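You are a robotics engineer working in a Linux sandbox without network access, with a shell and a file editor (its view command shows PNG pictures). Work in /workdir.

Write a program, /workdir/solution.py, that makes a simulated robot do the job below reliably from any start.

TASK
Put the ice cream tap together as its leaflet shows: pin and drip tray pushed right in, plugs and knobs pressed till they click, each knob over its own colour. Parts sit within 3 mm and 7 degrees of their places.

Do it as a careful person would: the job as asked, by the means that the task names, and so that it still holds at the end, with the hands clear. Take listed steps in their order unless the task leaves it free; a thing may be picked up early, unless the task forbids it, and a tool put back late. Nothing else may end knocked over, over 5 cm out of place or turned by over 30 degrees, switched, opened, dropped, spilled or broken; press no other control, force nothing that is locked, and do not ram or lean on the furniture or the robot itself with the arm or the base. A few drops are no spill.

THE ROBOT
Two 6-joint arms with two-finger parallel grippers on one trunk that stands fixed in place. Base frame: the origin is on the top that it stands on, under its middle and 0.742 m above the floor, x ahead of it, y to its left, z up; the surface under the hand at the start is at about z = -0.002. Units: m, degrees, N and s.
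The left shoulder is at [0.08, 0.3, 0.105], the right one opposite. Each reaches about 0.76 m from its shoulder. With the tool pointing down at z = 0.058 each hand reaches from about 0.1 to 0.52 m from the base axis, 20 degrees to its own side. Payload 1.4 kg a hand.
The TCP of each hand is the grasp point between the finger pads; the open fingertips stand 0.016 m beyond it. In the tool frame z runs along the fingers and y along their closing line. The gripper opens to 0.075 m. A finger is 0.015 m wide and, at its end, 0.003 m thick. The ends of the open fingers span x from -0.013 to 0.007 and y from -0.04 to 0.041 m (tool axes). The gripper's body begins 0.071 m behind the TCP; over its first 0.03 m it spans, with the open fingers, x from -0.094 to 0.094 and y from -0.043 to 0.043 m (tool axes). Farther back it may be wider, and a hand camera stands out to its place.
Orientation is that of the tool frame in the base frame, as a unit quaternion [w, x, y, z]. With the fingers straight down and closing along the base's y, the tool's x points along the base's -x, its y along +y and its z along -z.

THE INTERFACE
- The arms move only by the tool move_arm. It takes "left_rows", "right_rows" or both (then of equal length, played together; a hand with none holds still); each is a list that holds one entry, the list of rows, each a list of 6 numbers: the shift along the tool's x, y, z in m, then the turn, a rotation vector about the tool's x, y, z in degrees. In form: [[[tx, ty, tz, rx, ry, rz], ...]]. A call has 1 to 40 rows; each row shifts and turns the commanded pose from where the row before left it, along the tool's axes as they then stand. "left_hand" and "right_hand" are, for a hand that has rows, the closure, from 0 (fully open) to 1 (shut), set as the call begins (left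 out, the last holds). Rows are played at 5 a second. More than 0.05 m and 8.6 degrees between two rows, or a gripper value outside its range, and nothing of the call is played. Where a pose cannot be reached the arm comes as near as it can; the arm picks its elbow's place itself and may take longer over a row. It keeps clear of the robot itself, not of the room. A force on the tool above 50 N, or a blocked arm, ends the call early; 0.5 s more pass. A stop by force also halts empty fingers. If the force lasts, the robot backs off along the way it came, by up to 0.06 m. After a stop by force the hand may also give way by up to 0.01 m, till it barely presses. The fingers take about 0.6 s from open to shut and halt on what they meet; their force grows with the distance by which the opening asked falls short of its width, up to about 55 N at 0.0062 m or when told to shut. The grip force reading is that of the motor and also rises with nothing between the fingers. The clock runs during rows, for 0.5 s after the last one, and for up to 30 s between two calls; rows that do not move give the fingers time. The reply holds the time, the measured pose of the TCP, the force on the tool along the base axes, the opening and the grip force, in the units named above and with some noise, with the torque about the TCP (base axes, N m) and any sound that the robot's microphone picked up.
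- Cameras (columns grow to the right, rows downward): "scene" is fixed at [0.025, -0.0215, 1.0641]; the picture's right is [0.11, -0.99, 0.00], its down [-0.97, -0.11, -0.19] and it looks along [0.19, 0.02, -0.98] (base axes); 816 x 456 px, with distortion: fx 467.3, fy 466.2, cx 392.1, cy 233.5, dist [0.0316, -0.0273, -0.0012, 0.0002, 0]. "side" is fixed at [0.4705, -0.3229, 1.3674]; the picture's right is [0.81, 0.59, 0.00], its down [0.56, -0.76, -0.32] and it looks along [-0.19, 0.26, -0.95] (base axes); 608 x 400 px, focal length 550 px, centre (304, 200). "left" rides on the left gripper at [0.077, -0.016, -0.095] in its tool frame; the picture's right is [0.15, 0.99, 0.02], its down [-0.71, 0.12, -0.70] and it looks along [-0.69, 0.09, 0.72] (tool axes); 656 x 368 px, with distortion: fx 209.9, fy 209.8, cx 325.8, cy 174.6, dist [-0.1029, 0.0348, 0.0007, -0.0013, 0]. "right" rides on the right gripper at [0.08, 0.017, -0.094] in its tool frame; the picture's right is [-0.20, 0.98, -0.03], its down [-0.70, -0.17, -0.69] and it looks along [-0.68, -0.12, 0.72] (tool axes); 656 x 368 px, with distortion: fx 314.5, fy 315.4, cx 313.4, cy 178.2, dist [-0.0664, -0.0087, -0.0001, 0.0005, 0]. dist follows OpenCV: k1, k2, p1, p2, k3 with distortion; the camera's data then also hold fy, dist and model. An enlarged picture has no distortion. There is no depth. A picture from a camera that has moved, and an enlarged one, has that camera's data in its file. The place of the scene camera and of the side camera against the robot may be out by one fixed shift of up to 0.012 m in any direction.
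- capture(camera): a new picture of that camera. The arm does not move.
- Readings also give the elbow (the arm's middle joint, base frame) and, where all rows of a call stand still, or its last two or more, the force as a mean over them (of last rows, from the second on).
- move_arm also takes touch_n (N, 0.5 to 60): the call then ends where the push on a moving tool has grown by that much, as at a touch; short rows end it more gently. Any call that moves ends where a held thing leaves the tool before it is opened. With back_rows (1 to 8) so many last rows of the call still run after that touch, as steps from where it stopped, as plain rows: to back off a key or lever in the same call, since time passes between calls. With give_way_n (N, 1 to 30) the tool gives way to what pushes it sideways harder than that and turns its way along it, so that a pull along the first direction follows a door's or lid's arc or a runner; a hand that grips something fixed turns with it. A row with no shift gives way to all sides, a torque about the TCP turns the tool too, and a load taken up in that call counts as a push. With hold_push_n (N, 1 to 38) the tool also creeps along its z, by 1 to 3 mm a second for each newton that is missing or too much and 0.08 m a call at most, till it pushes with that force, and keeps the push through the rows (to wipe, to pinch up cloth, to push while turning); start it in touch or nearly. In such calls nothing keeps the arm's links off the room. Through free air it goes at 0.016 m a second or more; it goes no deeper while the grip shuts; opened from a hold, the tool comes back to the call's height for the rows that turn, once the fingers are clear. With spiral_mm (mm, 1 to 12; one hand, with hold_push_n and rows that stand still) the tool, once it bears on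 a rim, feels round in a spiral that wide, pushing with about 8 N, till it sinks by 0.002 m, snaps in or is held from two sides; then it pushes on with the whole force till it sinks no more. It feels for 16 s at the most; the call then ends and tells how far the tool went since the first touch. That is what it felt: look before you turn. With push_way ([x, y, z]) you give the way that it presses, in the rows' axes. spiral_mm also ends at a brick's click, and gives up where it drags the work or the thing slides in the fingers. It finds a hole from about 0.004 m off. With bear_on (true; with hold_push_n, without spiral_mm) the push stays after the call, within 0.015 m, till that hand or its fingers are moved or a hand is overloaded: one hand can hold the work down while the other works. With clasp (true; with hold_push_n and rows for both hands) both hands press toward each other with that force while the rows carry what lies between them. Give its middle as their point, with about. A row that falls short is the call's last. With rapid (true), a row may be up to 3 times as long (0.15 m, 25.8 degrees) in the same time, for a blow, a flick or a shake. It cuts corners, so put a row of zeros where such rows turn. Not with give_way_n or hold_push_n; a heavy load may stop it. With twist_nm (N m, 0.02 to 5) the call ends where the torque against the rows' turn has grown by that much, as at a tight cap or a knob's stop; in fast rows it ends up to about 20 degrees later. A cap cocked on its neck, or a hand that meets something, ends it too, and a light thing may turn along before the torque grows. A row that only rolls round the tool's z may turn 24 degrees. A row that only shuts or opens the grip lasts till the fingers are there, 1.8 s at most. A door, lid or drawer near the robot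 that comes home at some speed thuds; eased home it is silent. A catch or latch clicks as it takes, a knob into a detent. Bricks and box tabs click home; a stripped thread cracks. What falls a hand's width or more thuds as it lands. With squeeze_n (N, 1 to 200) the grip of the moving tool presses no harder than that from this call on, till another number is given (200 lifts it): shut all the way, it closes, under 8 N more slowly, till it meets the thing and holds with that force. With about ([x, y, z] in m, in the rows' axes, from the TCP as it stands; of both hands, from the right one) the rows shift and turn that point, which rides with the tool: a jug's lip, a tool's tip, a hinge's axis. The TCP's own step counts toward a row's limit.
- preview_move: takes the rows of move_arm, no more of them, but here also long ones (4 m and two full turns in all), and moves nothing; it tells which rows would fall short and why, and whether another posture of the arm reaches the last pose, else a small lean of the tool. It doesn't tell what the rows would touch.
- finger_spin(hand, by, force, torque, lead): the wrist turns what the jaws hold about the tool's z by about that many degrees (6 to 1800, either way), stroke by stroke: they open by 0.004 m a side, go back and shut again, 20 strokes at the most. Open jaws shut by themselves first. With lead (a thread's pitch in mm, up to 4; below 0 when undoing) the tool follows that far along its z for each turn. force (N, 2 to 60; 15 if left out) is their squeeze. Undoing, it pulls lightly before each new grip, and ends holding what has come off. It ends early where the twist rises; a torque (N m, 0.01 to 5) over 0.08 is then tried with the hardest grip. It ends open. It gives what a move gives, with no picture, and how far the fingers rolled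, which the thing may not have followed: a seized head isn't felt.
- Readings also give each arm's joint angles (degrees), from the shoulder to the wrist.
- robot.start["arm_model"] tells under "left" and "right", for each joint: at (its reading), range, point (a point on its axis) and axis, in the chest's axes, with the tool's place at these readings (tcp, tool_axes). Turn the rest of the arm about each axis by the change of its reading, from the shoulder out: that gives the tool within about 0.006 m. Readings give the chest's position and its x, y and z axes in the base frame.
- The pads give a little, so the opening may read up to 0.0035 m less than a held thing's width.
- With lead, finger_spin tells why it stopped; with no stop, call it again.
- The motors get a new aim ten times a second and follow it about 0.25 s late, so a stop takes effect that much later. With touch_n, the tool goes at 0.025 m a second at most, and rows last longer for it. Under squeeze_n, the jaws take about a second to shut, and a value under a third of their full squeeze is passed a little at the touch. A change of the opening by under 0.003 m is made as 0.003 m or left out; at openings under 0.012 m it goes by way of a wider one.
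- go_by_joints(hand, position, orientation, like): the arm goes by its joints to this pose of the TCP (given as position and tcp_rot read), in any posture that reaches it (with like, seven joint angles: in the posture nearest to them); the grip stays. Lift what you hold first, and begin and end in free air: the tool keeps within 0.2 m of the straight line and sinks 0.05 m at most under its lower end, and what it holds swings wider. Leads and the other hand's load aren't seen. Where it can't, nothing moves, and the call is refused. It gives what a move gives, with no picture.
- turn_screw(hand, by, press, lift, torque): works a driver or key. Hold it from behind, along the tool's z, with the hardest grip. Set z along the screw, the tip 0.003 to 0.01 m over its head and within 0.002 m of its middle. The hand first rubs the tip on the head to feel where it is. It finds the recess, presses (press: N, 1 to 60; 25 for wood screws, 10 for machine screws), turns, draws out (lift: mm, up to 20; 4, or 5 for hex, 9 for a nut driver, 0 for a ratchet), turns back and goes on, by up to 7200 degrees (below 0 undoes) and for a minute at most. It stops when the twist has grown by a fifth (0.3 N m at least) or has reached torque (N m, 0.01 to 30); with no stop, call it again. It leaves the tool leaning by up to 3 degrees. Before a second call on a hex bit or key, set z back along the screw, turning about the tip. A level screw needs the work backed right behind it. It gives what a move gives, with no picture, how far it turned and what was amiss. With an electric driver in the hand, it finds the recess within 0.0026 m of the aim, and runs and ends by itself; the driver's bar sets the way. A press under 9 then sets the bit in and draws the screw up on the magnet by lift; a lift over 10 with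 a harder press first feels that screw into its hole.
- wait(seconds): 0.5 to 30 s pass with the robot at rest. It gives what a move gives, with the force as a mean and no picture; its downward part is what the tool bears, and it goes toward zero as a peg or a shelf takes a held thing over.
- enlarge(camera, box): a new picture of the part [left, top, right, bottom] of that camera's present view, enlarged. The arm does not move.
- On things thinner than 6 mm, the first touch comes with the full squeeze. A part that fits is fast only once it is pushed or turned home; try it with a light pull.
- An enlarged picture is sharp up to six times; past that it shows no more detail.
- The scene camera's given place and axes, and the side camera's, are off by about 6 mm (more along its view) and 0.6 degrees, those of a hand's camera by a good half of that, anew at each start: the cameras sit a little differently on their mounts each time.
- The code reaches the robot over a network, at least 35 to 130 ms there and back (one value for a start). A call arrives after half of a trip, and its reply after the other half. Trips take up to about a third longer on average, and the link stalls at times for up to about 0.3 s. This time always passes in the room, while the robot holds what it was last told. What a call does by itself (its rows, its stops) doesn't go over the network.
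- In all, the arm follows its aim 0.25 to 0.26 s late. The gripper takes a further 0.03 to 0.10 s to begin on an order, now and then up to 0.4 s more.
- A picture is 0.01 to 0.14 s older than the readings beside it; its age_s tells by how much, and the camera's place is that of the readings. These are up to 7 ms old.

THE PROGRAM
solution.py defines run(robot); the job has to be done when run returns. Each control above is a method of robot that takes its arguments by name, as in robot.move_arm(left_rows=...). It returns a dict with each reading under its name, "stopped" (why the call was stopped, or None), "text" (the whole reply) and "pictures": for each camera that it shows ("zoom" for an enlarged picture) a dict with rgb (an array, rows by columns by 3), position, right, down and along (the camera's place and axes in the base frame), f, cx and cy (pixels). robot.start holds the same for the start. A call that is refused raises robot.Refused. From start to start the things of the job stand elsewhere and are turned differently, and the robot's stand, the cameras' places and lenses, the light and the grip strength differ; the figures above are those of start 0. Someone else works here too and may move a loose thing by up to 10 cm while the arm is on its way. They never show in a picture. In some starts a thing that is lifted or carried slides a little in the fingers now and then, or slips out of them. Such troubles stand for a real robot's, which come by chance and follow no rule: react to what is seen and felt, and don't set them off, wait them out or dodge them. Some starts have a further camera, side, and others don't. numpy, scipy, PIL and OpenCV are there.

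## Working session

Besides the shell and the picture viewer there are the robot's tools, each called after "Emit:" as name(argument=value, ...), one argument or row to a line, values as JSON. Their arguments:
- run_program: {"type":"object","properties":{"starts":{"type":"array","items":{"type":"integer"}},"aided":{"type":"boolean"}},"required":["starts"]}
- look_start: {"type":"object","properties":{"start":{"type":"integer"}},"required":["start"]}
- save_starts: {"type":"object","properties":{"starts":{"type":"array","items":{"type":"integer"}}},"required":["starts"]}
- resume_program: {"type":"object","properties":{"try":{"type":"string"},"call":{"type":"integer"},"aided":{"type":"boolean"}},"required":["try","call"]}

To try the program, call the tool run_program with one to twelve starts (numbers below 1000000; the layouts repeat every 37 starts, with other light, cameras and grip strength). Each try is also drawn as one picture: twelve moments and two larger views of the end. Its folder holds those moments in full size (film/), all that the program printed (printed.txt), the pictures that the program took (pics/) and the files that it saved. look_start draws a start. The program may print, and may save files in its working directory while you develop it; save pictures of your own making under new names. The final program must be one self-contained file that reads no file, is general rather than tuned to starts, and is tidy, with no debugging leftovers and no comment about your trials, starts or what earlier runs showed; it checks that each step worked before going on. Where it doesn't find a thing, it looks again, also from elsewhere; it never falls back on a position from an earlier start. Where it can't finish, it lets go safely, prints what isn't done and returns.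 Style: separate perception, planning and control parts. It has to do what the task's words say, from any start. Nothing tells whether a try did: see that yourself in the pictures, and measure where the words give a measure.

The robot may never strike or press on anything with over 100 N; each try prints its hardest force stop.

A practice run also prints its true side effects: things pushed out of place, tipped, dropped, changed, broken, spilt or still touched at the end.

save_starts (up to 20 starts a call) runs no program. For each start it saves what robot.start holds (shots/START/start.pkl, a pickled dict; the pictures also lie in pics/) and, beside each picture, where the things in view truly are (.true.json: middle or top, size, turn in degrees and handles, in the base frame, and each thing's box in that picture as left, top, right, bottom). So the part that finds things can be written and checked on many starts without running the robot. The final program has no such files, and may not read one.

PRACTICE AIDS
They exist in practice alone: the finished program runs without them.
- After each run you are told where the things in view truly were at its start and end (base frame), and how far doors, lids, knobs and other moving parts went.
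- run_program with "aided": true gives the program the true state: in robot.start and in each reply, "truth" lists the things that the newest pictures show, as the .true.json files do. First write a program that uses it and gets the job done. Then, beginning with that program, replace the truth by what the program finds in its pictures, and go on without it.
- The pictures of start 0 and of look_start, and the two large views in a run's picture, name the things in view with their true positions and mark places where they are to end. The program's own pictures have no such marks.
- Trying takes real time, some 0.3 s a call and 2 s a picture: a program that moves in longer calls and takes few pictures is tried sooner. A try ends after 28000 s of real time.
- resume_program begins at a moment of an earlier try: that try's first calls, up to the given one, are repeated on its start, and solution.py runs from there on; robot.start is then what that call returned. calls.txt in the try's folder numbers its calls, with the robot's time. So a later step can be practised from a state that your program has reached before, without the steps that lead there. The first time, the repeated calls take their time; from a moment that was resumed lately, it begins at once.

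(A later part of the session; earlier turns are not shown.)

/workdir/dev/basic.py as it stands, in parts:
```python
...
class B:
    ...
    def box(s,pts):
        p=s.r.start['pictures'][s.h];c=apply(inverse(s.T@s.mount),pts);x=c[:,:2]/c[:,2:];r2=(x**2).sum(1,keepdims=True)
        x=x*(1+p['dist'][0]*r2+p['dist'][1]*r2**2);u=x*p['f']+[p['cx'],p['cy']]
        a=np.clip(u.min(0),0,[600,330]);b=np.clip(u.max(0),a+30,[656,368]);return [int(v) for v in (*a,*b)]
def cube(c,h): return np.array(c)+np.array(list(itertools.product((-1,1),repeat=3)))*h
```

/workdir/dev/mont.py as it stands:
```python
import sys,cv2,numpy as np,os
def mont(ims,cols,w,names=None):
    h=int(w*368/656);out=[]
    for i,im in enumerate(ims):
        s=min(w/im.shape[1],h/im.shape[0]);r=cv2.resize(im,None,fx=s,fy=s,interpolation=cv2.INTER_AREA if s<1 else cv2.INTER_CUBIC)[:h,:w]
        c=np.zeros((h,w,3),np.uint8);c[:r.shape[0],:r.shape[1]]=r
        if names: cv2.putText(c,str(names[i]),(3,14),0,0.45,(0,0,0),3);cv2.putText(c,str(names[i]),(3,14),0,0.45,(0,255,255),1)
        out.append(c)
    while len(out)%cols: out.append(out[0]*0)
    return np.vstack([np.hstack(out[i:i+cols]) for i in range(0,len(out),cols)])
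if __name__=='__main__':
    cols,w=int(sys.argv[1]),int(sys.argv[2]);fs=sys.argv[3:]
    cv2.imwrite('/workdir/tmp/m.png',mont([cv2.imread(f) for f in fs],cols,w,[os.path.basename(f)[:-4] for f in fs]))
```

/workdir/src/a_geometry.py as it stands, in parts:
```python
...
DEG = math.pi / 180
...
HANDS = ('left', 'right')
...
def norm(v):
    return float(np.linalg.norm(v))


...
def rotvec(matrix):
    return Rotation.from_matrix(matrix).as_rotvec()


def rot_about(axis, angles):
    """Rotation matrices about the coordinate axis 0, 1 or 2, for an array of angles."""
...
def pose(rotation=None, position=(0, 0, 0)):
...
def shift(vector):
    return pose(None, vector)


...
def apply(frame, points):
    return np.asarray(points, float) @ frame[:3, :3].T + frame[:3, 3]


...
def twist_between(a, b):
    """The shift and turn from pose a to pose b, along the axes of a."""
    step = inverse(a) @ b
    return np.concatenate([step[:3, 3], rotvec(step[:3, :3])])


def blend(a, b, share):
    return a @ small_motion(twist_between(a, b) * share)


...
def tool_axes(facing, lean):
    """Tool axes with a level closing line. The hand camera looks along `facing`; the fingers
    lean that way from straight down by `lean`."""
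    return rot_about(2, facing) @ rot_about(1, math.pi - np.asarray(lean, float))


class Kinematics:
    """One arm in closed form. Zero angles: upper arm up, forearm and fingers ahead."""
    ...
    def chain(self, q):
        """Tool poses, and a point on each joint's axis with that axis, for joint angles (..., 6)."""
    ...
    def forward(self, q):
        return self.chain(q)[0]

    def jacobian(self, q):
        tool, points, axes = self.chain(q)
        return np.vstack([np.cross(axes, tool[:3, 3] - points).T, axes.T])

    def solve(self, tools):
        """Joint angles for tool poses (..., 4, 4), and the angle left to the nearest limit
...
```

```bash
cd /workdir && python3 -c "import matplotlib; print(matplotlib.__version__)"; ls -l --time-style=full-iso runs/006_start*/log.pkl; cat > tmp/fr.py <<'EOF'
import sys;sys.path.insert(0,'/workdir/dev')
from basic import *
np.set_printoptions(precision=2,linewidth=200)
st=pickle.load(open('shots/0/start.pkl','rb'));K={h:Kinematics(st['arm_model'][h],np.array([0,0,.105])) for h in HANDS}
L=pickle.load(open('runs/006_start0/log.pkl','rb'))
def tau(d): h=d['h'];return K[h].jacobian(d['q']).T@np.r_[d['r'][h+'_force'],d['r'][h+'_torque']]
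for i,d in enumerate(L):
    if d['h']=='left' and (i<36 or d['tag']!='step'):
        print(i,d['tag'],(d['q']-d['qc'])/DEG,((d['T']-d['cmd'])[:3,3]*1e3).round(1),tau(d),*((d['r']['left_force'],(d['T'][:3,3]*1e3).round(1),d['r']['stopped']) if i>68 else ()))
for d in L:
    if d['tag'] in('hold','touch'): print(d['r']['text'])
EOF
python3 tmp/fr.py
```

```text
-rw-r--r-- 1 agent agent 363302 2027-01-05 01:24:22.910515145 +0000 runs/006_start0/log.pkl
-rw-r--r-- 1 agent agent 310795 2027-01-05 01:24:00.818710886 +0000 runs/006_start1/log.pkl
-rw-r--r-- 1 agent agent 310848 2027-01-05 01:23:55.981227860 +0000 runs/006_start2/log.pkl
0 zero [0. 0. 0. 0. 0. 0.] [0. 0. 0.] [0.2  0.02 0.1  0.08 0.09 0.03]
1 big [ 0.34  0.53 -0.66  0.3  -0.31  0.18] [1.6 0.8 0.6] [-0.12 -0.   -0.25 -0.21 -0.05 -0.02]
2 big [-0.11  0.2  -0.47  0.42 -0.26  0.5 ] [-0.1 -0.9  1.1] [-0.08 -0.32 -0.75 -0.4  -0.04 -0.04]
3 big [ 0.04 -0.33  0.26  0.63  0.36 -0.33] [-2.1  3.3 -0.4] [ 0.31  0.98  1.68  1.13  0.14 -0.01]
4 step [-0.11 -0.26  0.24  0.06 -0.03 -0.42] [-1.8 -0.   0.3] [0.05 0.72 1.31 0.89 0.04 0.  ]
5 step [-0.17 -0.39  0.34 -0.32 -0.11 -0.5 ] [-1.6 -1.3  1.2] [-0.43  0.24  0.59  0.44 -0.19 -0.09]
6 step [-0.38 -0.25  0.2  -0.14 -0.3  -0.42] [-2.9 -2.8  0.8] [-0.39  0.02  0.74  0.72 -0.18 -0.07]
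7 step [-0.31 -0.54  0.52 -0.54 -0.01 -0.25] [-1.8 -1.8  1.6] [ 0.16  0.01  0.48  0.48  0.02 -0.04]
8 step [-0.45 -0.54  0.6  -0.78 -0.05 -0.29] [-1.9 -3.2  1.5] [ 0.07  0.14  0.61  0.48 -0.04 -0.05]
9 step [-0.39 -0.75  0.94 -1.11 -0.23 -0.43] [-2.  -3.3  1.4] [-0.52  0.5   1.06  0.73 -0.28 -0.11]
10 step [-0.24 -0.55  0.75 -0.67 -0.06 -0.2 ] [-1.6 -1.4  0.5] [-0.37  0.03  0.4   0.37 -0.16 -0.05]
11 step [-0.23 -0.26  0.34 -0.11  0.33 -0.06] [-1.2  0.   0.1] [0.05 0.18 0.12 0.04 0.05 0.03]
12 step [-0.06 -0.18  0.3   0.09  0.21  0.12] [-1.   1.1 -0.6] [-0.31  0.5   0.97  0.66 -0.14 -0.02]
13 step [-0.09 -0.17  0.38  0.05  0.33  0.34] [-0.9  1.4 -1.1] [-0.22 -0.34 -0.41 -0.17 -0.07  0.01]
14 step [-0.01 -0.06  0.23  0.03  0.36  0.49] [ 0.2  1.6 -0.9] [-0.07 -0.45 -0.72 -0.41  0.02  0.03]
15 step [0.17 0.04 0.13 0.28 0.06 0.4 ] [ 0.   2.2 -1.5] [-0.32  0.16 -0.15 -0.22 -0.11 -0.05]
16 step [ 0.18  0.22 -0.06  0.26  0.27  0.43] [ 1.2  2.2 -1.6] [ 0.19 -0.59 -0.85 -0.49  0.13  0.04]
17 step [0.21 0.29 0.03 0.12 0.36 0.31] [ 1.7  2.2 -2.4] [ 0.29  0.03 -0.11 -0.14  0.12  0.06]
18 step [ 0.12  0.51 -0.26  0.55  0.31  0.37] [ 0.9  2.  -2.9] [ 0.24 -0.1  -0.53 -0.46  0.08  0.04]
19 step [ 0.26  0.58 -0.28  0.68  0.42  0.32] [ 1.5  3.2 -3.6] [ 0.27  0.31  0.03 -0.15  0.12  0.07]
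20 step [ 0.2   0.57 -0.21  0.34  0.11  0.31] [ 1.5  1.4 -3.3] [ 0.02 -0.54 -1.57 -1.2   0.06  0.02]
21 step [ 0.15  0.75 -0.44  0.42  0.19  0.33] [ 1.9  0.9 -3.4] [ 0.49 -0.66 -1.68 -1.25  0.25  0.09]
22 step [ 0.03  0.3   0.26 -0.14  0.08  0.13] [ 0.6  0.2 -3.4] [ 0.43 -0.29 -0.93 -0.72  0.18  0.04]
23 step [-0.05  0.23  0.3  -0.34 -0.06 -0.15] [ 0.2 -1.  -2.9] [0.25 0.34 0.22 0.01 0.07 0.02]
24 step [-0.15  0.14  0.36 -0.28  0.02 -0.17] [-0.6 -1.1 -2.6] [-0.24  0.65  0.84  0.41 -0.13 -0.07]
25 step [-0.18  0.09  0.18 -0.16 -0.26 -0.22] [-1.3 -1.9 -1.5] [-0.05  0.43  0.7   0.42 -0.04 -0.04]
26 step [-0.18 -0.08  0.37 -0.48 -0.46 -0.22] [-1.3 -2.7 -0.9] [-0.15  0.16 -0.02 -0.16 -0.11 -0.07]
27 step [-0.37 -0.2   0.48 -0.3   0.18 -0.54] [-2.1 -1.7 -0.9] [ 0.11  0.44  1.06  0.78 -0.01 -0.03]
28 step [-0.16 -0.28  0.4  -0.25 -0.22 -0.39] [-1.8 -1.3 -0. ] [-0.35  0.41  0.73  0.46 -0.15 -0.06]
29 step [-0.4  -0.47  0.61 -0.49  0.22 -0.32] [-2.1 -1.6  0.5] [0.25 0.06 0.38 0.34 0.11 0.01]
30 step [-0.23 -0.59  0.74 -0.78 -0.23 -0.18] [-1.6 -2.   1. ] [-0.18  0.17  0.29  0.15 -0.1  -0.07]
31 step [-0.19 -0.67  0.83 -0.83 -0.33 -0.12] [-1.7 -1.8  1.1] [-0.11  0.31  0.89  0.7  -0.07  0.01]
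32 step [-0.31 -0.7   0.87 -0.81 -0.16 -0.4 ] [-2.2 -2.1  1.1] [ 0.04  0.82  0.92  0.39 -0.02 -0.02]
33 step [-0.29 -0.8   0.96 -0.86 -0.41 -0.17] [-2.6 -2.3  1.2] [-0.48  0.52  0.98  0.64 -0.27 -0.11]
34 rest [-0.29 -0.8   0.96 -0.86 -0.41 -0.17] [-2.6 -2.3  1.2] [ 0.19  0.43  0.93  0.66  0.02 -0.04]
35 big [ 0.25  0.47 -0.48 -0.25  0.66 -0.26] [4.2 0.2 0.6] [-0.04 -0.22 -0.97 -0.66 -0.04  0.08]
66 rest [-0.2  -0.41  0.51 -0.3  -0.15 -0.27] [-1.7 -0.3 -0.9] [ 0.03  0.34  0.71  0.18  0.01 -0.03]
67 close [-0.07 -0.21  0.21  0.08 -0.23 -0.1 ] [-1.7  0.1 -0.3] [-0.19  0.28  0.46  0.09 -0.12 -0.03]
68 big [ 0.42 -0.34 -0.55  0.54 -0.59  0.63] [0.3 0.4 3.7] [ 0.23 -0.4  -0.55 -0.02  0.19  0.09]
69 big [ 0.22 -0.92 -0.84  1.1  -0.62  0.32] [ 0.1 -1.2  6.9] [ 0.02 -0.2   0.11  0.36 -0.06 -0.07] [-1.0, 1.1, 1.5] [200.1 108.8  46.9] None
70 touch [ 0.05 -2.07 -1.99  3.66 -0.58  0.16] [-0.8 -1.2 15. ] [0.03 0.11 0.71 0.55 0.02 0.03] [-1.2, 2.0, 0.4] [199.2 108.8  15. ] stopped in row 19 (left hand): the force on the tool changed by as much as was asked; the commanded pose now lies on the row's line, as far along as the tool got
71 zero [ 0.05 -2.08 -2.01  3.68 -0.58  0.16] [-0.8 -1.2 15.1] [-0.05 -0.06  0.28  0.25 -0.05  0.01] [-0.9, 1.0, 0.5] [199.2 108.8  15.1] None
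72 press [-0.05 -0.3  -0.47  0.77  0.01 -0.05] [-0.1 -0.2  2.9] [ 0.03 -0.38 -0.16  0.2   0.01  0.02] [-0.5, 1.0, 2.1] [199.1 108.6  15. ] None
73 press [ 0.11 -0.64 -0.92  1.57 -0.02  0.06] [0.4 0.2 5.8] [-0.24 -0.74 -0.56  0.16 -0.17 -0.04] [-1.5, 0.3, 3.7] [199.6 109.   14.9] None
74 press [ 0.12 -0.94 -1.37  2.33 -0.02  0.06] [0.5 0.1 8.6] [ 0.1  -1.6  -1.2   0.41  0.02 -0.03] [-1.3, 2.2, 8.3] [199.7 108.9  14.7] None
75 press [ 0.18 -1.21 -1.83  3.06 -0.04  0.13] [ 0.9  0.  11.3] [-0.19 -2.38 -2.05  0.38 -0.14 -0.07] [-2.4, 1.6, 12.0] [200.1 108.8  14.4] None
76 press [ 0.16 -1.6  -2.25  3.85 -0.04  0.11] [ 0.8  0.  14.2] [-0.25 -2.9  -2.48  0.51 -0.17 -0.05] [-2.9, 2.1, 14.8] [200.  108.8  14.3] None
77 press [ 0.15 -1.96 -2.68  4.65 -0.03  0.09] [ 0.8 -0.1 17.1] [-0.27 -3.55 -3.11  0.58 -0.23 -0.06] [-3.2, 2.4, 18.1] [200.  108.7  14.2] None
78 unpress [ 0.2  -0.99 -1.54  2.54 -0.05  0.14] [0.9 0.1 9.4] [-0.08 -2.2  -2.05  0.29 -0.12 -0.05] [-1.5, 1.3, 11.2] [200.1 108.9  14.5] None
79 unpress [ 0.21 -0.08 -0.34  0.43 -0.05  0.15] [0.9 0.2 1.6] [-0.26 -0.73 -0.55  0.25 -0.24 -0.1 ] [-1.7, 0.2, 4.1] [200.1 109.   14.7] None
80 unpress [ 0.05  0.54  0.68 -0.22  0.36  0.14] [-1.3  4.  -4.9] [0.13 0.39 0.62 0.16 0.06 0.03] [0.1, 0.9, -1.7] [197.9 112.8  16.2] None
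81 unpress [-0.1   0.61  0.71 -0.32  0.39  0.  ] [-1.6  3.4 -5.3] [ 0.26  0.26  0.28 -0.03  0.17  0.09] [1.1, 0.7, -1.4] [197.6 112.2  23.8] None
82 hold [-0.29  1.69  2.95 -4.6   0.59 -0.26] [ -0.2   0.8 -17.6] [-0.12 -5.82 -4.87  1.22 -0.09 -0.03] [-4.8, 5.5, 30.6] [199.  109.6  11.5] None
83 zero [-0.29  1.69  2.95 -4.6   0.59 -0.26] [ -0.2   0.8 -17.6] [-0.08 -5.97 -5.18  1.07 -0.05 -0.01] [-4.3, 5.2, 31.0] [199.  109.6  11.5] None
84 unpress [-0.23  1.96  4.35 -6.6   0.48 -0.16] [ -0.1   0.7 -24.2] [-0.26 -4.67 -3.97  0.97 -0.14  0.01] [-4.2, 4.1, 24.6] [199.1 109.5  12.9] None
85 unpress [-0.05  2.29  5.71 -8.55  0.45 -0.09] [  0.7   0.8 -30.9] [ 0.03 -3.16 -2.67  0.66  0.02 -0.  ] [-2.4, 3.3, 16.6] [199.9 109.6  14.2] None
86 unpress [ -0.02   2.81   7.11 -10.47   0.44  -0.06] [  0.8   0.9 -38.6] [-0.18 -1.29 -0.91  0.51 -0.14 -0.04] [-2.1, 1.5, 7.4] [200.  109.7  14.5] None
87 unpress [ -0.16   3.43   8.35 -11.91   0.5   -0.09] [ -0.1   1.4 -46.2] [ 0.12 -0.04  0.52  0.46  0.12  0.04] [-0.9, 2.1, 0.8] [199.1 110.2  14.9] None
88 big [ -0.3    0.07  11.61 -10.42   0.42  -0.09] [ -1.2   1.5 -51.6] [-0.06  0.24  0.32  0.02 -0.03  0.03] [-0.1, 0.0, -1.2] [198.  110.3 109.5] None
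89 big [-0.49 -4.3  13.9  -9.48  1.08 -0.33] [ -1.7   0.4 -46.5] [-0.4   0.51  0.83  0.27 -0.29 -0.14] [0.2, -1.9, -2.4] [298.3 360.4 203.5] None
t: 91.5
left_position: [0.1992, 0.1088, 0.015]
left_tcp_rot: [0.119, 0.42, 0.897, -0.061]
left_force: [-1.2, 2.0, 0.4]
left_torque: [-0.01, 0.0, -0.02]
left_width: 0.0
left_finger_force: 43.1
left_joint angles: [53.5, -7.0, 0.0, 136.3, 35.3, 90.3, 3.3]
left_elbow: [0.053, 0.3099, 0.367]
right_position: [0.3962, -0.2947, 0.1237]
right_tcp_rot: [-0.01, 0.0, 1.0, 0.004]
right_force: [0.0, -0.4, 0.6]
right_torque: [-0.03, 0.01, -0.01]
right_width: 0.0749
right_finger_force: 0.1
right_joint angles: [0.6, 25.6, 0.0, 73.7, 81.9, 89.6, 0.6]
right_elbow: [0.1942, -0.2991, 0.343]
left joints allow a turn about the tool's z of: [130.0, -120.0]
chest position: [-0.0001, 0.0, 0.105]
chest axes: [[1.0, 0.0, 0.0], [0.0, 1.0, 0.0], [0.0, 0.0, 1.0]]
stopped in row 19 (left hand): the force on the tool changed by as much as was asked; the commanded pose now lies on the row's line, as far along as the tool got
t: 112.5
left_position: [0.199, 0.1096, 0.0115]
left_tcp_rot: [0.121, 0.42, 0.898, -0.057]
left_force: [-4.8, 5.5, 30.6]
left_mean force: [-3.31, 3.98, 24.07]
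left_torque: [0.09, 0.05, 0.03]
left_width: 0.0
left_finger_force: 42.3
left_joint angles: [53.8, -6.9, 0.0, 137.1, 34.5, 90.8, 3.6]
left_elbow: [0.053, 0.3088, 0.367]
right_position: [0.3962, -0.2947, 0.1237]
right_tcp_rot: [-0.01, 0.0, 1.0, 0.004]
right_force: [0.1, 0.3, 0.2]
right_mean force: [0.1, -0.03, 0.01]
right_torque: [0.02, -0.01, 0.0]
right_width: 0.0749
right_finger_force: 0.0
right_joint angles: [0.6, 25.6, 0.0, 73.7, 81.9, 89.6, 0.6]
right_elbow: [0.1942, -0.2991, 0.343]
left joints allow a turn about the tool's z of: [130.0, -120.0]
chest position: [-0.0001, 0.0, 0.105]
chest axes: [[1.0, 0.0, 0.0002], [0.0, 1.0, 0.0001], [-0.0002, -0.0001, 1.0]]Traceback (most recent call last):
  File "<string>", line 1, in <module>
    import matplotlib; print(matplotlib.__version__)
    ^^^^^^^^^^^^^^^^^
ModuleNotFoundError: No module named 'matplotlib'
```

```bash
cd /workdir && cat > tmp/k.py <<'EOF'
import sys;sys.path.insert(0,'/workdir/dev')
from shapefit import *
np.set_printoptions(precision=3,linewidth=200)
st=pickle.load(open('shots/0/start.pkl','rb'));k=Kinematics(st['arm_model']['left'],np.array([0,0,.105]))
print(k.low/DEG,k.high/DEG,k.base,k.shoulder,k.upper,k.fore,k.wrist,k.grip)
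D=pickle.load(open('runs/004_start0/data.pkl','rb'));print({a:b for a,b in D[5].items() if a not in('rgb','T','Ts')})
print({a:b for a,b in st['pictures']['left'].items() if a!='rgb'})
for q in [(5,-20,80,25,90),(5,-20,80,-25,90),(-10,-10,80,25,90),(-20,5,80,25,90),(-25,5,80,25,90),(15,-28,80,25,90),(-10,0,80,0,0),(-30,20,80,0,0),(-45,25,75,0,0),(-55,30,70,0,0)]:
    T,P,A=k.chain(np.r_[0,q]*DEG);c=apply(T,[.08,0,-.097]);d=T[:3,:3]@[-np.sin(25*DEG),0,np.cos(25*DEG)]
    print(q,'tcp',T[:3,3]-k.base*[1,1,0],'cam',c-k.base*[1,1,0],'hit',c-d*c[2]/d[2]-k.base*[1,1,0],'elbow',P[2]-k.base*[1,1,0])
F=[]
for s in range(20):
    st=pickle.load(open(f'shots/{s}/start.pkl','rb'));F.append([(round(st['pictures'][h]['f']),st['pictures'][h]['rgb'].shape[1],st['pictures'][h].get('model')[:3] if st['pictures'][h].get('model') else None) for h in HANDS])
print(F)
EOF
python3 tmp/k.py
```

```text
[-173.  -88.  -88.  -88.  -88. -118.] [148. 118.  85.  88.  88. 118.] [0.06  0.3   0.105] 0.020000994358392588 0.2640365158609752 [ 0.245 -0.     0.06 ] 0.07396897787371076 [0.044 0.    0.166]
{'position': array([0.362, 0.199, 0.277]), 'right': array([0.986, 0.074, 0.148]), 'down': array([-0.103, -0.424,  0.9  ]), 'along': array([ 0.13 , -0.902, -0.411]), 'f': 435.5, 'cx': 347.0, 'cy': 390.8, 'age_s': 0.043, 'cam': 'left', 'tag': 'body', 'q': array([-0.588,  0.25 , -0.393,  1.348, -0.187,  1.048]), 'force': [2.2, -1.6, 2.8], 'torque': [0.01, 0.05, 0.01]}
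{'position': array([0.318, 0.281, 0.217]), 'right': array([-0.15 ,  0.988, -0.026]), 'down': array([0.716, 0.127, 0.686]), 'along': array([ 0.681,  0.084, -0.727]), 'f': 209.9, 'cx': 325.8, 'cy': 174.6, 'fy': 209.8, 'dist': array([-0.103,  0.035,  0.001, -0.001,  0.   ]), 'model': 'radial', 'age_s': 0.032}
(5, -20, 80, 25, 90) tcp [0.351 0.11  0.303] cam [0.3   0.142 0.413] hit [0.492 0.142 0.   ] elbow [0.043 0.    0.368]
(5, -20, 80, -25, 90) tcp [ 0.367 -0.03   0.269] cam [0.344 0.083 0.318] hit [ 0.492 -0.335  0.   ] elbow [0.043 0.    0.368]
(-10, -10, 80, 25, 90) tcp [0.287 0.11  0.327] cam [0.226 0.142 0.432] hit [0.476 0.142 0.   ] elbow [-0.026  0.     0.365]
(-20, 5, 80, 25, 90) tcp [0.238 0.11  0.288] cam [0.187 0.142 0.398] hit [0.372 0.142 0.   ] elbow [-0.07   0.     0.353]
(-25, 5, 80, 25, 90) tcp [0.221 0.11  0.306] cam [0.16  0.142 0.411] hit [0.398 0.142 0.   ] elbow [-0.092  0.     0.344]
(15, -28, 80, 25, 90) tcp [0.394 0.11  0.284] cam [0.347 0.142 0.396] hit [0.515 0.142 0.   ] elbow [0.088 0.    0.36 ]
(-10, 0, 80, 0, 0) tcp [0.246 0.    0.226] cam [0.138 0.    0.29 ] hit [0.427 0.    0.   ] elbow [-0.026  0.     0.365]
(-30, 20, 80, 0, 0) tcp [0.16  0.    0.194] cam [0.051 0.    0.258] hit [0.31 0.   0.  ] elbow [-0.112  0.     0.334]
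(-45, 25, 75, 0, 0) tcp [0.145 0.    0.21 ] cam [0.024 0.    0.243] hit [0.445 0.    0.   ] elbow [-0.167  0.     0.292]
(-55, 30, 70, 0, 0) tcp [0.139 0.    0.213] cam [0.014 0.    0.225] hit [ 0.633  0.    -0.   ] elbow [-0.196  0.     0.256]
[[(210, 656, 'rad'), (314, 656, 'rad')], [(208, 656, 'rad'), (198, 656, 'rad')], [(189, 656, 'rad'), (204, 656, 'rad')], [(191, 656, 'rad'), (180, 656, 'rad')], [(172, 656, 'rad'), (186, 656, 'rad')], [(193, 656, 'rad'), (216, 656, 'rad')], [(189, 656, 'rad'), (220, 656, 'rad')], [(213, 656, 'rad'), (205, 656, 'rad')], [(159, 656, 'rad'), (224, 656, 'rad')], [(293, 656, 'rad'), (203, 656, 'rad')], [(197, 656, 'rad'), (180, 656, 'rad')], [(180, 656, 'rad'), (201, 656, 'rad')], [(202, 656, 'rad'), (195, 656, 'rad')], [(174, 656, 'rad'), (178, 656, 'rad')], [(201, 656, 'rad'), (310, 656, 'rad')], [(199, 656, 'rad'), (177, 656, 'rad')], [(249, 656, 'rad'), (193, 656, 'rad')], [(184, 656, 'rad'), (206, 656, 'rad')], [(182, 656, 'rad'), (184, 656, 'rad')], [(203, 656, 'rad'), (183, 656, 'rad')]]
```

```bash
cd /workdir && cat > solution.py <<'EOF'
import sys;sys.path.insert(0,'/workdir/dev')
from basic import *
class C(B):
    def __init__(s,robot,h):
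        super().__init__(robot,h);s.cmd=s.T.copy()
    def go(s,Ts,settle=1,**k):
        rows=[];c=s.cmd
        for T in Ts:
            t=twist_between(c,T);n=int(max(1,np.ceil(max(norm(t[:3])/.045,norm(t[3:])/(8*DEG)))));a=c
            for i in range(n):
                b=blend(c,T,(i+1)/n);t=twist_between(a,b);rows.append(list(t[:3])+list(t[3:]/DEG));a=b
            c=T
        rows+=[[0]*6]*settle
        for i in range(0,len(rows),40):
            s.rows(rows[i:i+40],**k)
            if s.last['stopped']: print(s.last['stopped'])
        s.cmd=c
    def jq(s,q):
        q0=s.k.solve(s.cmd)[0];n=int(norm(q-q0)/(7*DEG))+1
        s.go(s.k.forward(np.linspace(q0,q,n+1)[1:]))
def run(robot):
    data=[];A={h:C(robot,h) for h in HANDS}
    def snap(cam,box,tag):
        p=robot.enlarge(camera=cam,box=box)['pictures']['zoom'];p.update(cam=cam,tag=tag,box=box,Q={h:A[h].q for h in HANDS},W={h:A[h].last[h+'_width'] for h in HANDS})
        if cam in A: p.update(T=A[cam].T,q=A[cam].q,cmd=A[cam].cmd,force=A[cam].last[cam+'_force'])
        data.append(p)
    PARK=np.array([25,-25,0,75,0,0.])
    M={'left':np.ones(6),'right':np.array([-1,1,1,1,-1,-1])}
    for h in HANDS:
        b=A[h];b.go([pose(tool_axes(0,15*DEG),[0.31,b.T[1,3],0.19])]);b.jq(PARK*M[h]*DEG)
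    for h in HANDS:
        b=A[h];p=robot.start['pictures'][h];w=min(328,p['f']*1.1);hh=w*368/656
        top=max(0,p['cy']-0.33*p['f']-hh);l=np.clip(p['cx']-w,0,656-2*w);box=[int(l),int(top),int(l+2*w),int(top+2*hh)]
        for rest,azs in (((-12,-5,78,0,0),(15,-20,-52)),((8,-14,84,-20,-90),(-45,-20,5,30,55)),((-20,14,84,20,90),(10,-15,-40,-62))):
            for az in azs:
                b.jq(np.r_[az,rest]*M[h]*DEG);snap(h,box,'survey')
                if az in(-52,-45,-40): snap(h,b.box(apply(b.T,cube([0,0,-0.005],[.012,.05,.025]))),'fing')
        b.jq(PARK*M[h]*DEG)
    pickle.dump((robot.start,data),open('data.pkl','wb'))
EOF
```

```text
(no output)
```

Emit:
run_program(
  starts=[0,7],
)

```text
start 0: the program ran to its end; ended at 97 s after 62 calls; force stops 0; side effects: none; picture: runs/007_start0/film.png
truly, at the start (base frame, m): draw valve middle [0.157, 0.192, 0.041], turned -23.0 degrees; draw lever middle [0.191, 0.241, 0.03], turned 77.0 degrees; draw valve middle [0.434, 0.16, 0.041], turned 148.0 degrees; draw lever middle [0.126, -0.024, 0.03], turned -4.0 degrees; draw valve middle [0.331, -0.132, 0.041], turned 38.0 degrees; draw lever middle [0.505, -0.099, 0.03], turned -20.0 degrees; pivot pin middle [0.385, -0.19, 0.005], turned -172.0 degrees; drip tray middle [0.228, 0.001, 0.008], turned -73.0 degrees; lever knob middle [0.44, 0.299, 0.015], turned 136.0 degrees; lever knob middle [0.286, 0.232, 0.011], turned 29.0 degrees; lever knob middle [0.248, 0.164, 0.011], turned 163.0 degrees; bleed plug middle [0.197, -0.158, 0.017], turned 73.0 degrees; bleed plug middle [0.37, 0.171, 0.008], turned -67.0 degrees; spindle nut middle [0.287, 0.335, 0.009], turned 130.0 degrees; sump filter middle [0.356, 0.428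, 0.026], turned 149.0 degrees; pump roller middle [0.301, -0.432, 0.055], turned 138.0 degrees
truly, at the end (base frame, m): draw valve middle [0.157, 0.192, 0.041], turned -23.0 degrees; draw lever middle [0.191, 0.241, 0.03], turned 77.0 degrees; draw valve middle [0.434, 0.16, 0.041], turned 148.0 degrees; draw lever middle [0.126, -0.024, 0.03], turned -4.0 degrees; draw valve middle [0.331, -0.132, 0.041], turned 38.0 degrees; draw lever middle [0.505, -0.099, 0.03], turned -20.0 degrees; pivot pin middle [0.385, -0.19, 0.005], turned -172.0 degrees; drip tray middle [0.228, 0.001, 0.008], turned -73.0 degrees; lever knob middle [0.44, 0.299, 0.015], turned 136.0 degrees; lever knob middle [0.286, 0.232, 0.011], turned 29.0 degrees; lever knob middle [0.248, 0.164, 0.011], turned 163.0 degrees; bleed plug middle [0.197, -0.158, 0.017], turned 73.0 degrees; bleed plug middle [0.37, 0.171, 0.008], turned -67.0 degrees; thumb nut middle [0.242, -0.41, 0.1], turned -42.0 degrees; pump cover middle [0.286, -0.449, 0.074], turned -42.0 degrees; thumb nut middle [0.33, -0.488, 0.1], turned -42.0 degrees

start 7: the program ran to its end; ended at 90 s after 62 calls; force stops 0; side effects: none; picture: runs/007_start7/film.png
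truly, at the start (base frame, m): draw valve middle [0.129, -0.004, 0.043], turned -144.0 degrees; draw lever middle [0.2, 0.015, 0.031], turned 111.0 degrees; draw valve middle [0.15, -0.068, 0.043], turned -97.0 degrees; draw lever middle [0.381, -0.384, 0.031], turned -70.0 degrees; draw valve middle [0.131, -0.148, 0.043], turned -176.0 degrees; draw lever middle [0.324, 0.089, 0.031], turned -40.0 degrees; pivot pin middle [0.439, -0.314, 0.004], turned -174.0 degrees; drip tray middle [0.253, -0.128, 0.008], turned -80.0 degrees; lever knob middle [0.453, 0.119, 0.01], turned -30.0 degrees; lever knob middle [0.431, 0.072, 0.01], turned -103.0 degrees; lever knob middle [0.355, 0.026, 0.01], turned -89.0 degrees; bleed plug middle [0.27, 0.103, 0.008], turned 82.0 degrees; bleed plug middle [0.403, 0.197, 0.008], turned -25.0 degrees; sump filter middle [0.438, 0.25, 0.025], turned 61.0 degrees; rinse jet middle [0.359, 0.333, 0.006], turned 102.0 degrees; rinse jet middle [0.316, 0.293, 0.006], turned 62.0 degrees
truly, at the end (base frame, m): draw valve middle [0.129, -0.004, 0.043], turned -144.0 degrees; draw lever middle [0.2, 0.015, 0.031], turned 111.0 degrees; draw valve middle [0.15, -0.068, 0.043], turned -97.0 degrees; draw lever middle [0.381, -0.384, 0.031], turned -70.0 degrees; draw valve middle [0.131, -0.148, 0.043], turned -176.0 degrees; draw lever middle [0.324, 0.089, 0.031], turned -40.0 degrees; pivot pin middle [0.439, -0.314, 0.004], turned -174.0 degrees; drip tray middle [0.253, -0.128, 0.008], turned -80.0 degrees; lever knob middle [0.453, 0.119, 0.01], turned -30.0 degrees; lever knob middle [0.431, 0.072, 0.01], turned -103.0 degrees; lever knob middle [0.355, 0.026, 0.01], turned -89.0 degrees; bleed plug middle [0.27, 0.103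, 0.008], turned 82.0 degrees; bleed plug middle [0.403, 0.197, 0.008], turned -25.0 degrees; thumb nut middle [0.332, -0.498, 0.098], turned -46.0 degrees; rinse arm middle [0.307, 0.372, 0.008], turned -170.0 degrees; pump cover middle [0.373, -0.541, 0.072], turned -46.0 degrees
```

```bash
cd /workdir; cat > dev/sv.py <<'EOF'
import sys;sys.path.insert(0,'/workdir/dev')
from shapefit import *
st,D=pickle.load(open(sys.argv[1],'rb'))
I=[i for i,d in enumerate(D) if d['tag']=='survey']
cv2.imwrite('tmp/m.png',mont([D[i]['rgb'][...,::-1] for i in I],4,420,I))
EOF
python3 dev/sv.py runs/007_start0/data.pkl
```

```text
(no output)
```

View /workdir/tmp/m.png

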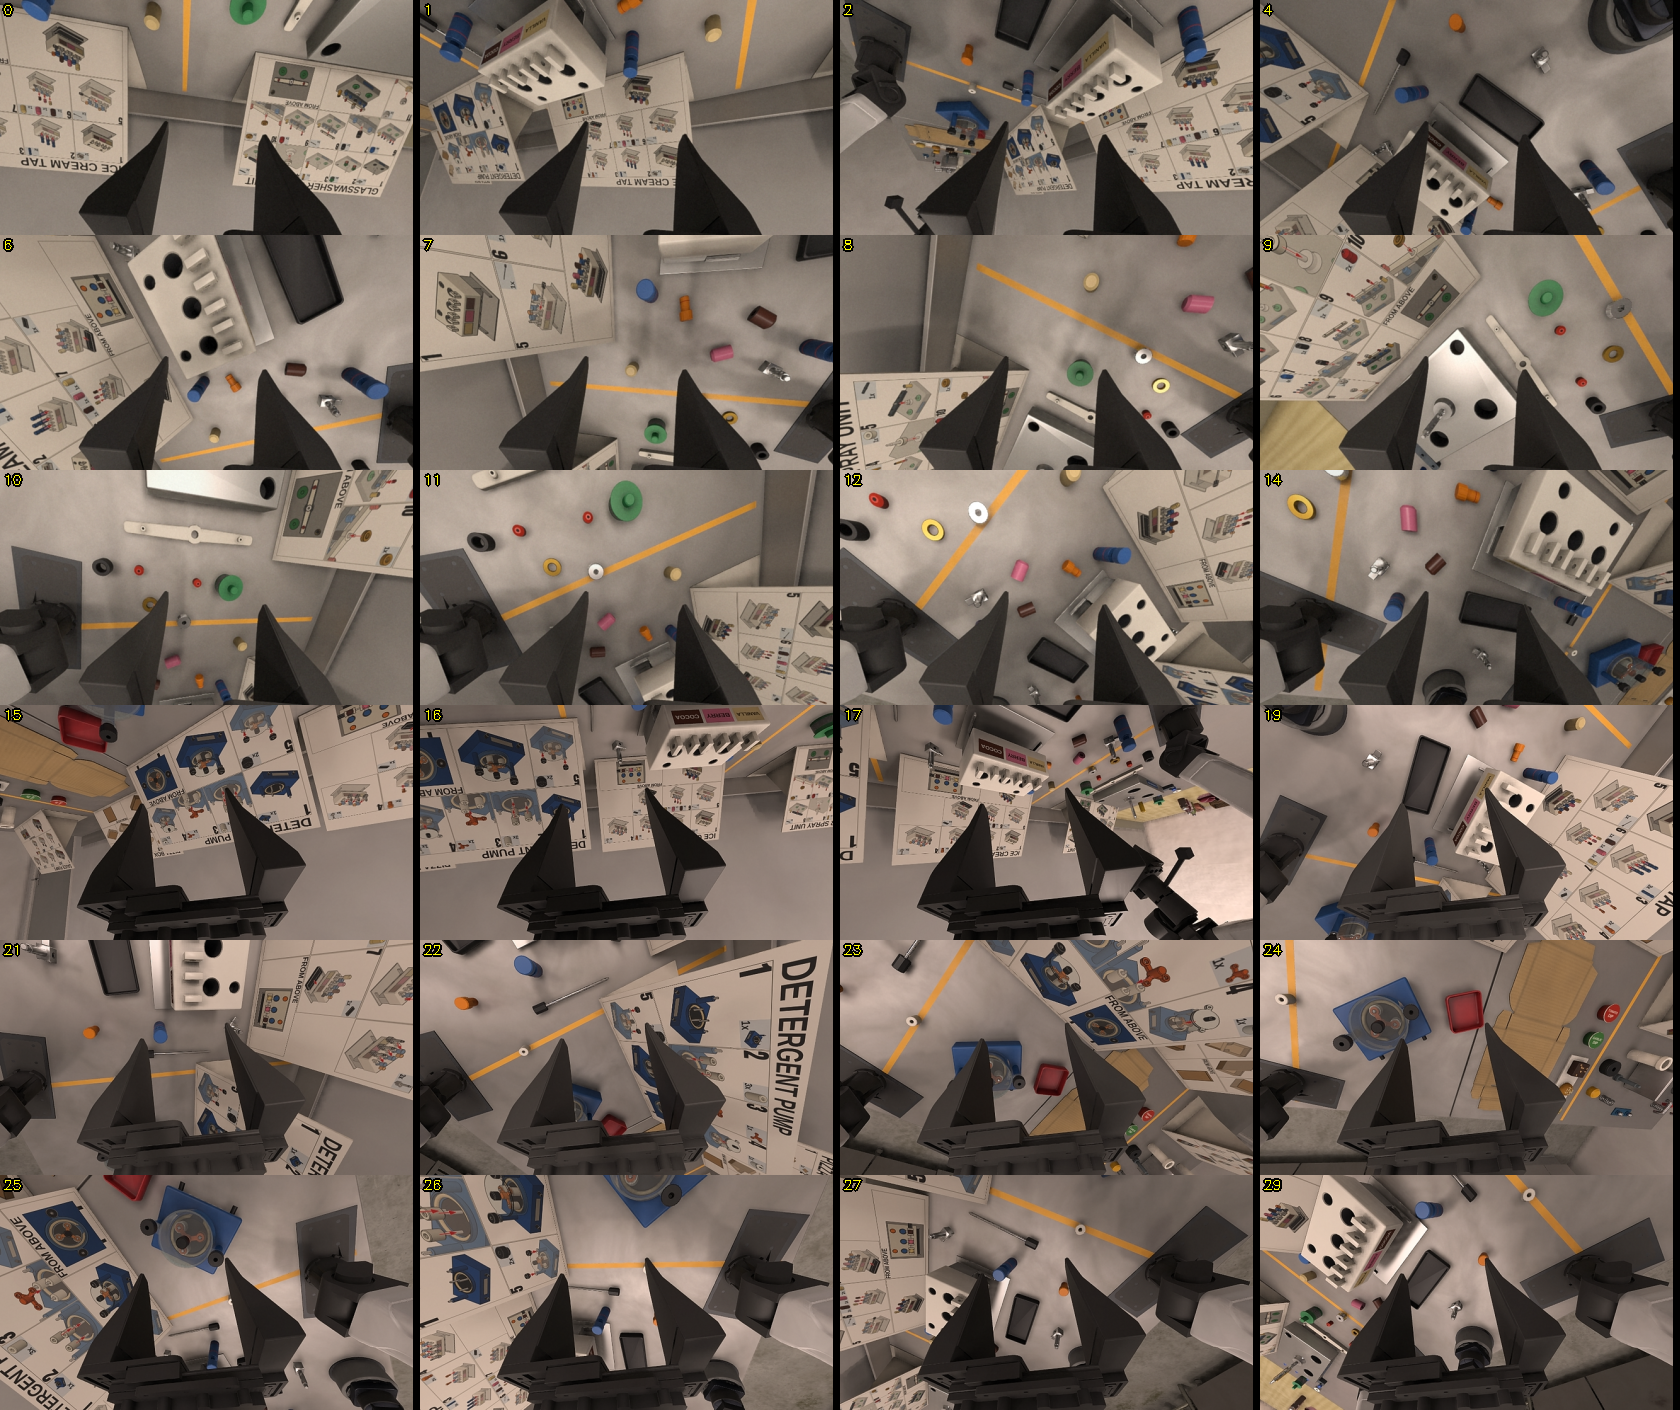

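```bash
cd /workdir && python3 - <<'EOF'
s=open('solution.py').read()
s=s.replace("(((-12,-5,78,0,0),(15,-20,-52)),((8,-14,84,-20,-90),(-45,-20,5,30,55)),((-20,14,84,20,90),(10,-15,-40,-62)))","(((-20,14,84,20,90),(12,-15,-42,-69)),((8,-14,84,-20,-90),(-50,-25,0,25,50)))")
s=s.replace("if az in(-52,-45,-40)","if az in(-42,)")
s=s.replace("    pickle.dump(","""    if abs(robot.start['left_position'][2]-0.1204)<2e-4 and abs(robot.start['left_position'][0]-0.395)<2e-4:
        b=A['left'];f=open('press.txt','w');b.go([b.cmd],hand=1)
        for lean,roll,x in((45,0,[0.32,0.11,0.03]),(45,90,[0.30,0.11,0.03])):
            T=pose(tool_axes(-36*DEG,lean*DEG)@rot_about(2,roll*DEG),[0.47,0.24,.03]) if 0 else None
        b=A['right'];b.go([b.cmd],hand=1)
        for lean,roll in((40,0),(45,90)):
            T=pose(tool_axes(0*DEG,lean*DEG)@rot_about(2,roll*DEG),[0.37,-0.28,.025])
            b.jq(b.k.solve(shift([0,0,.15])@T)[0]);b.go([T])
            for d in [(0,0,-.005)]*8+[(.003,0,0)]*2+[(-.003,0,0)]*2+[(0,.003,0)]*2+[(0,0,.15)]:
                b.go([shift(d)@b.cmd],settle=3);print(((b.cmd-T)[:3,3]*1e3).round(1),((b.T-T)[:3,3]*1e3).round(1),(rotvec(b.T[:3,:3]@T[:3,:3].T)/DEG).round(1),b.last['right_mean force'],b.last['right_torque'],file=f)
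        f.close()
    pickle.dump(""")
open('solution.py','w').write(s)
EOF
```

```text
(no output)
```

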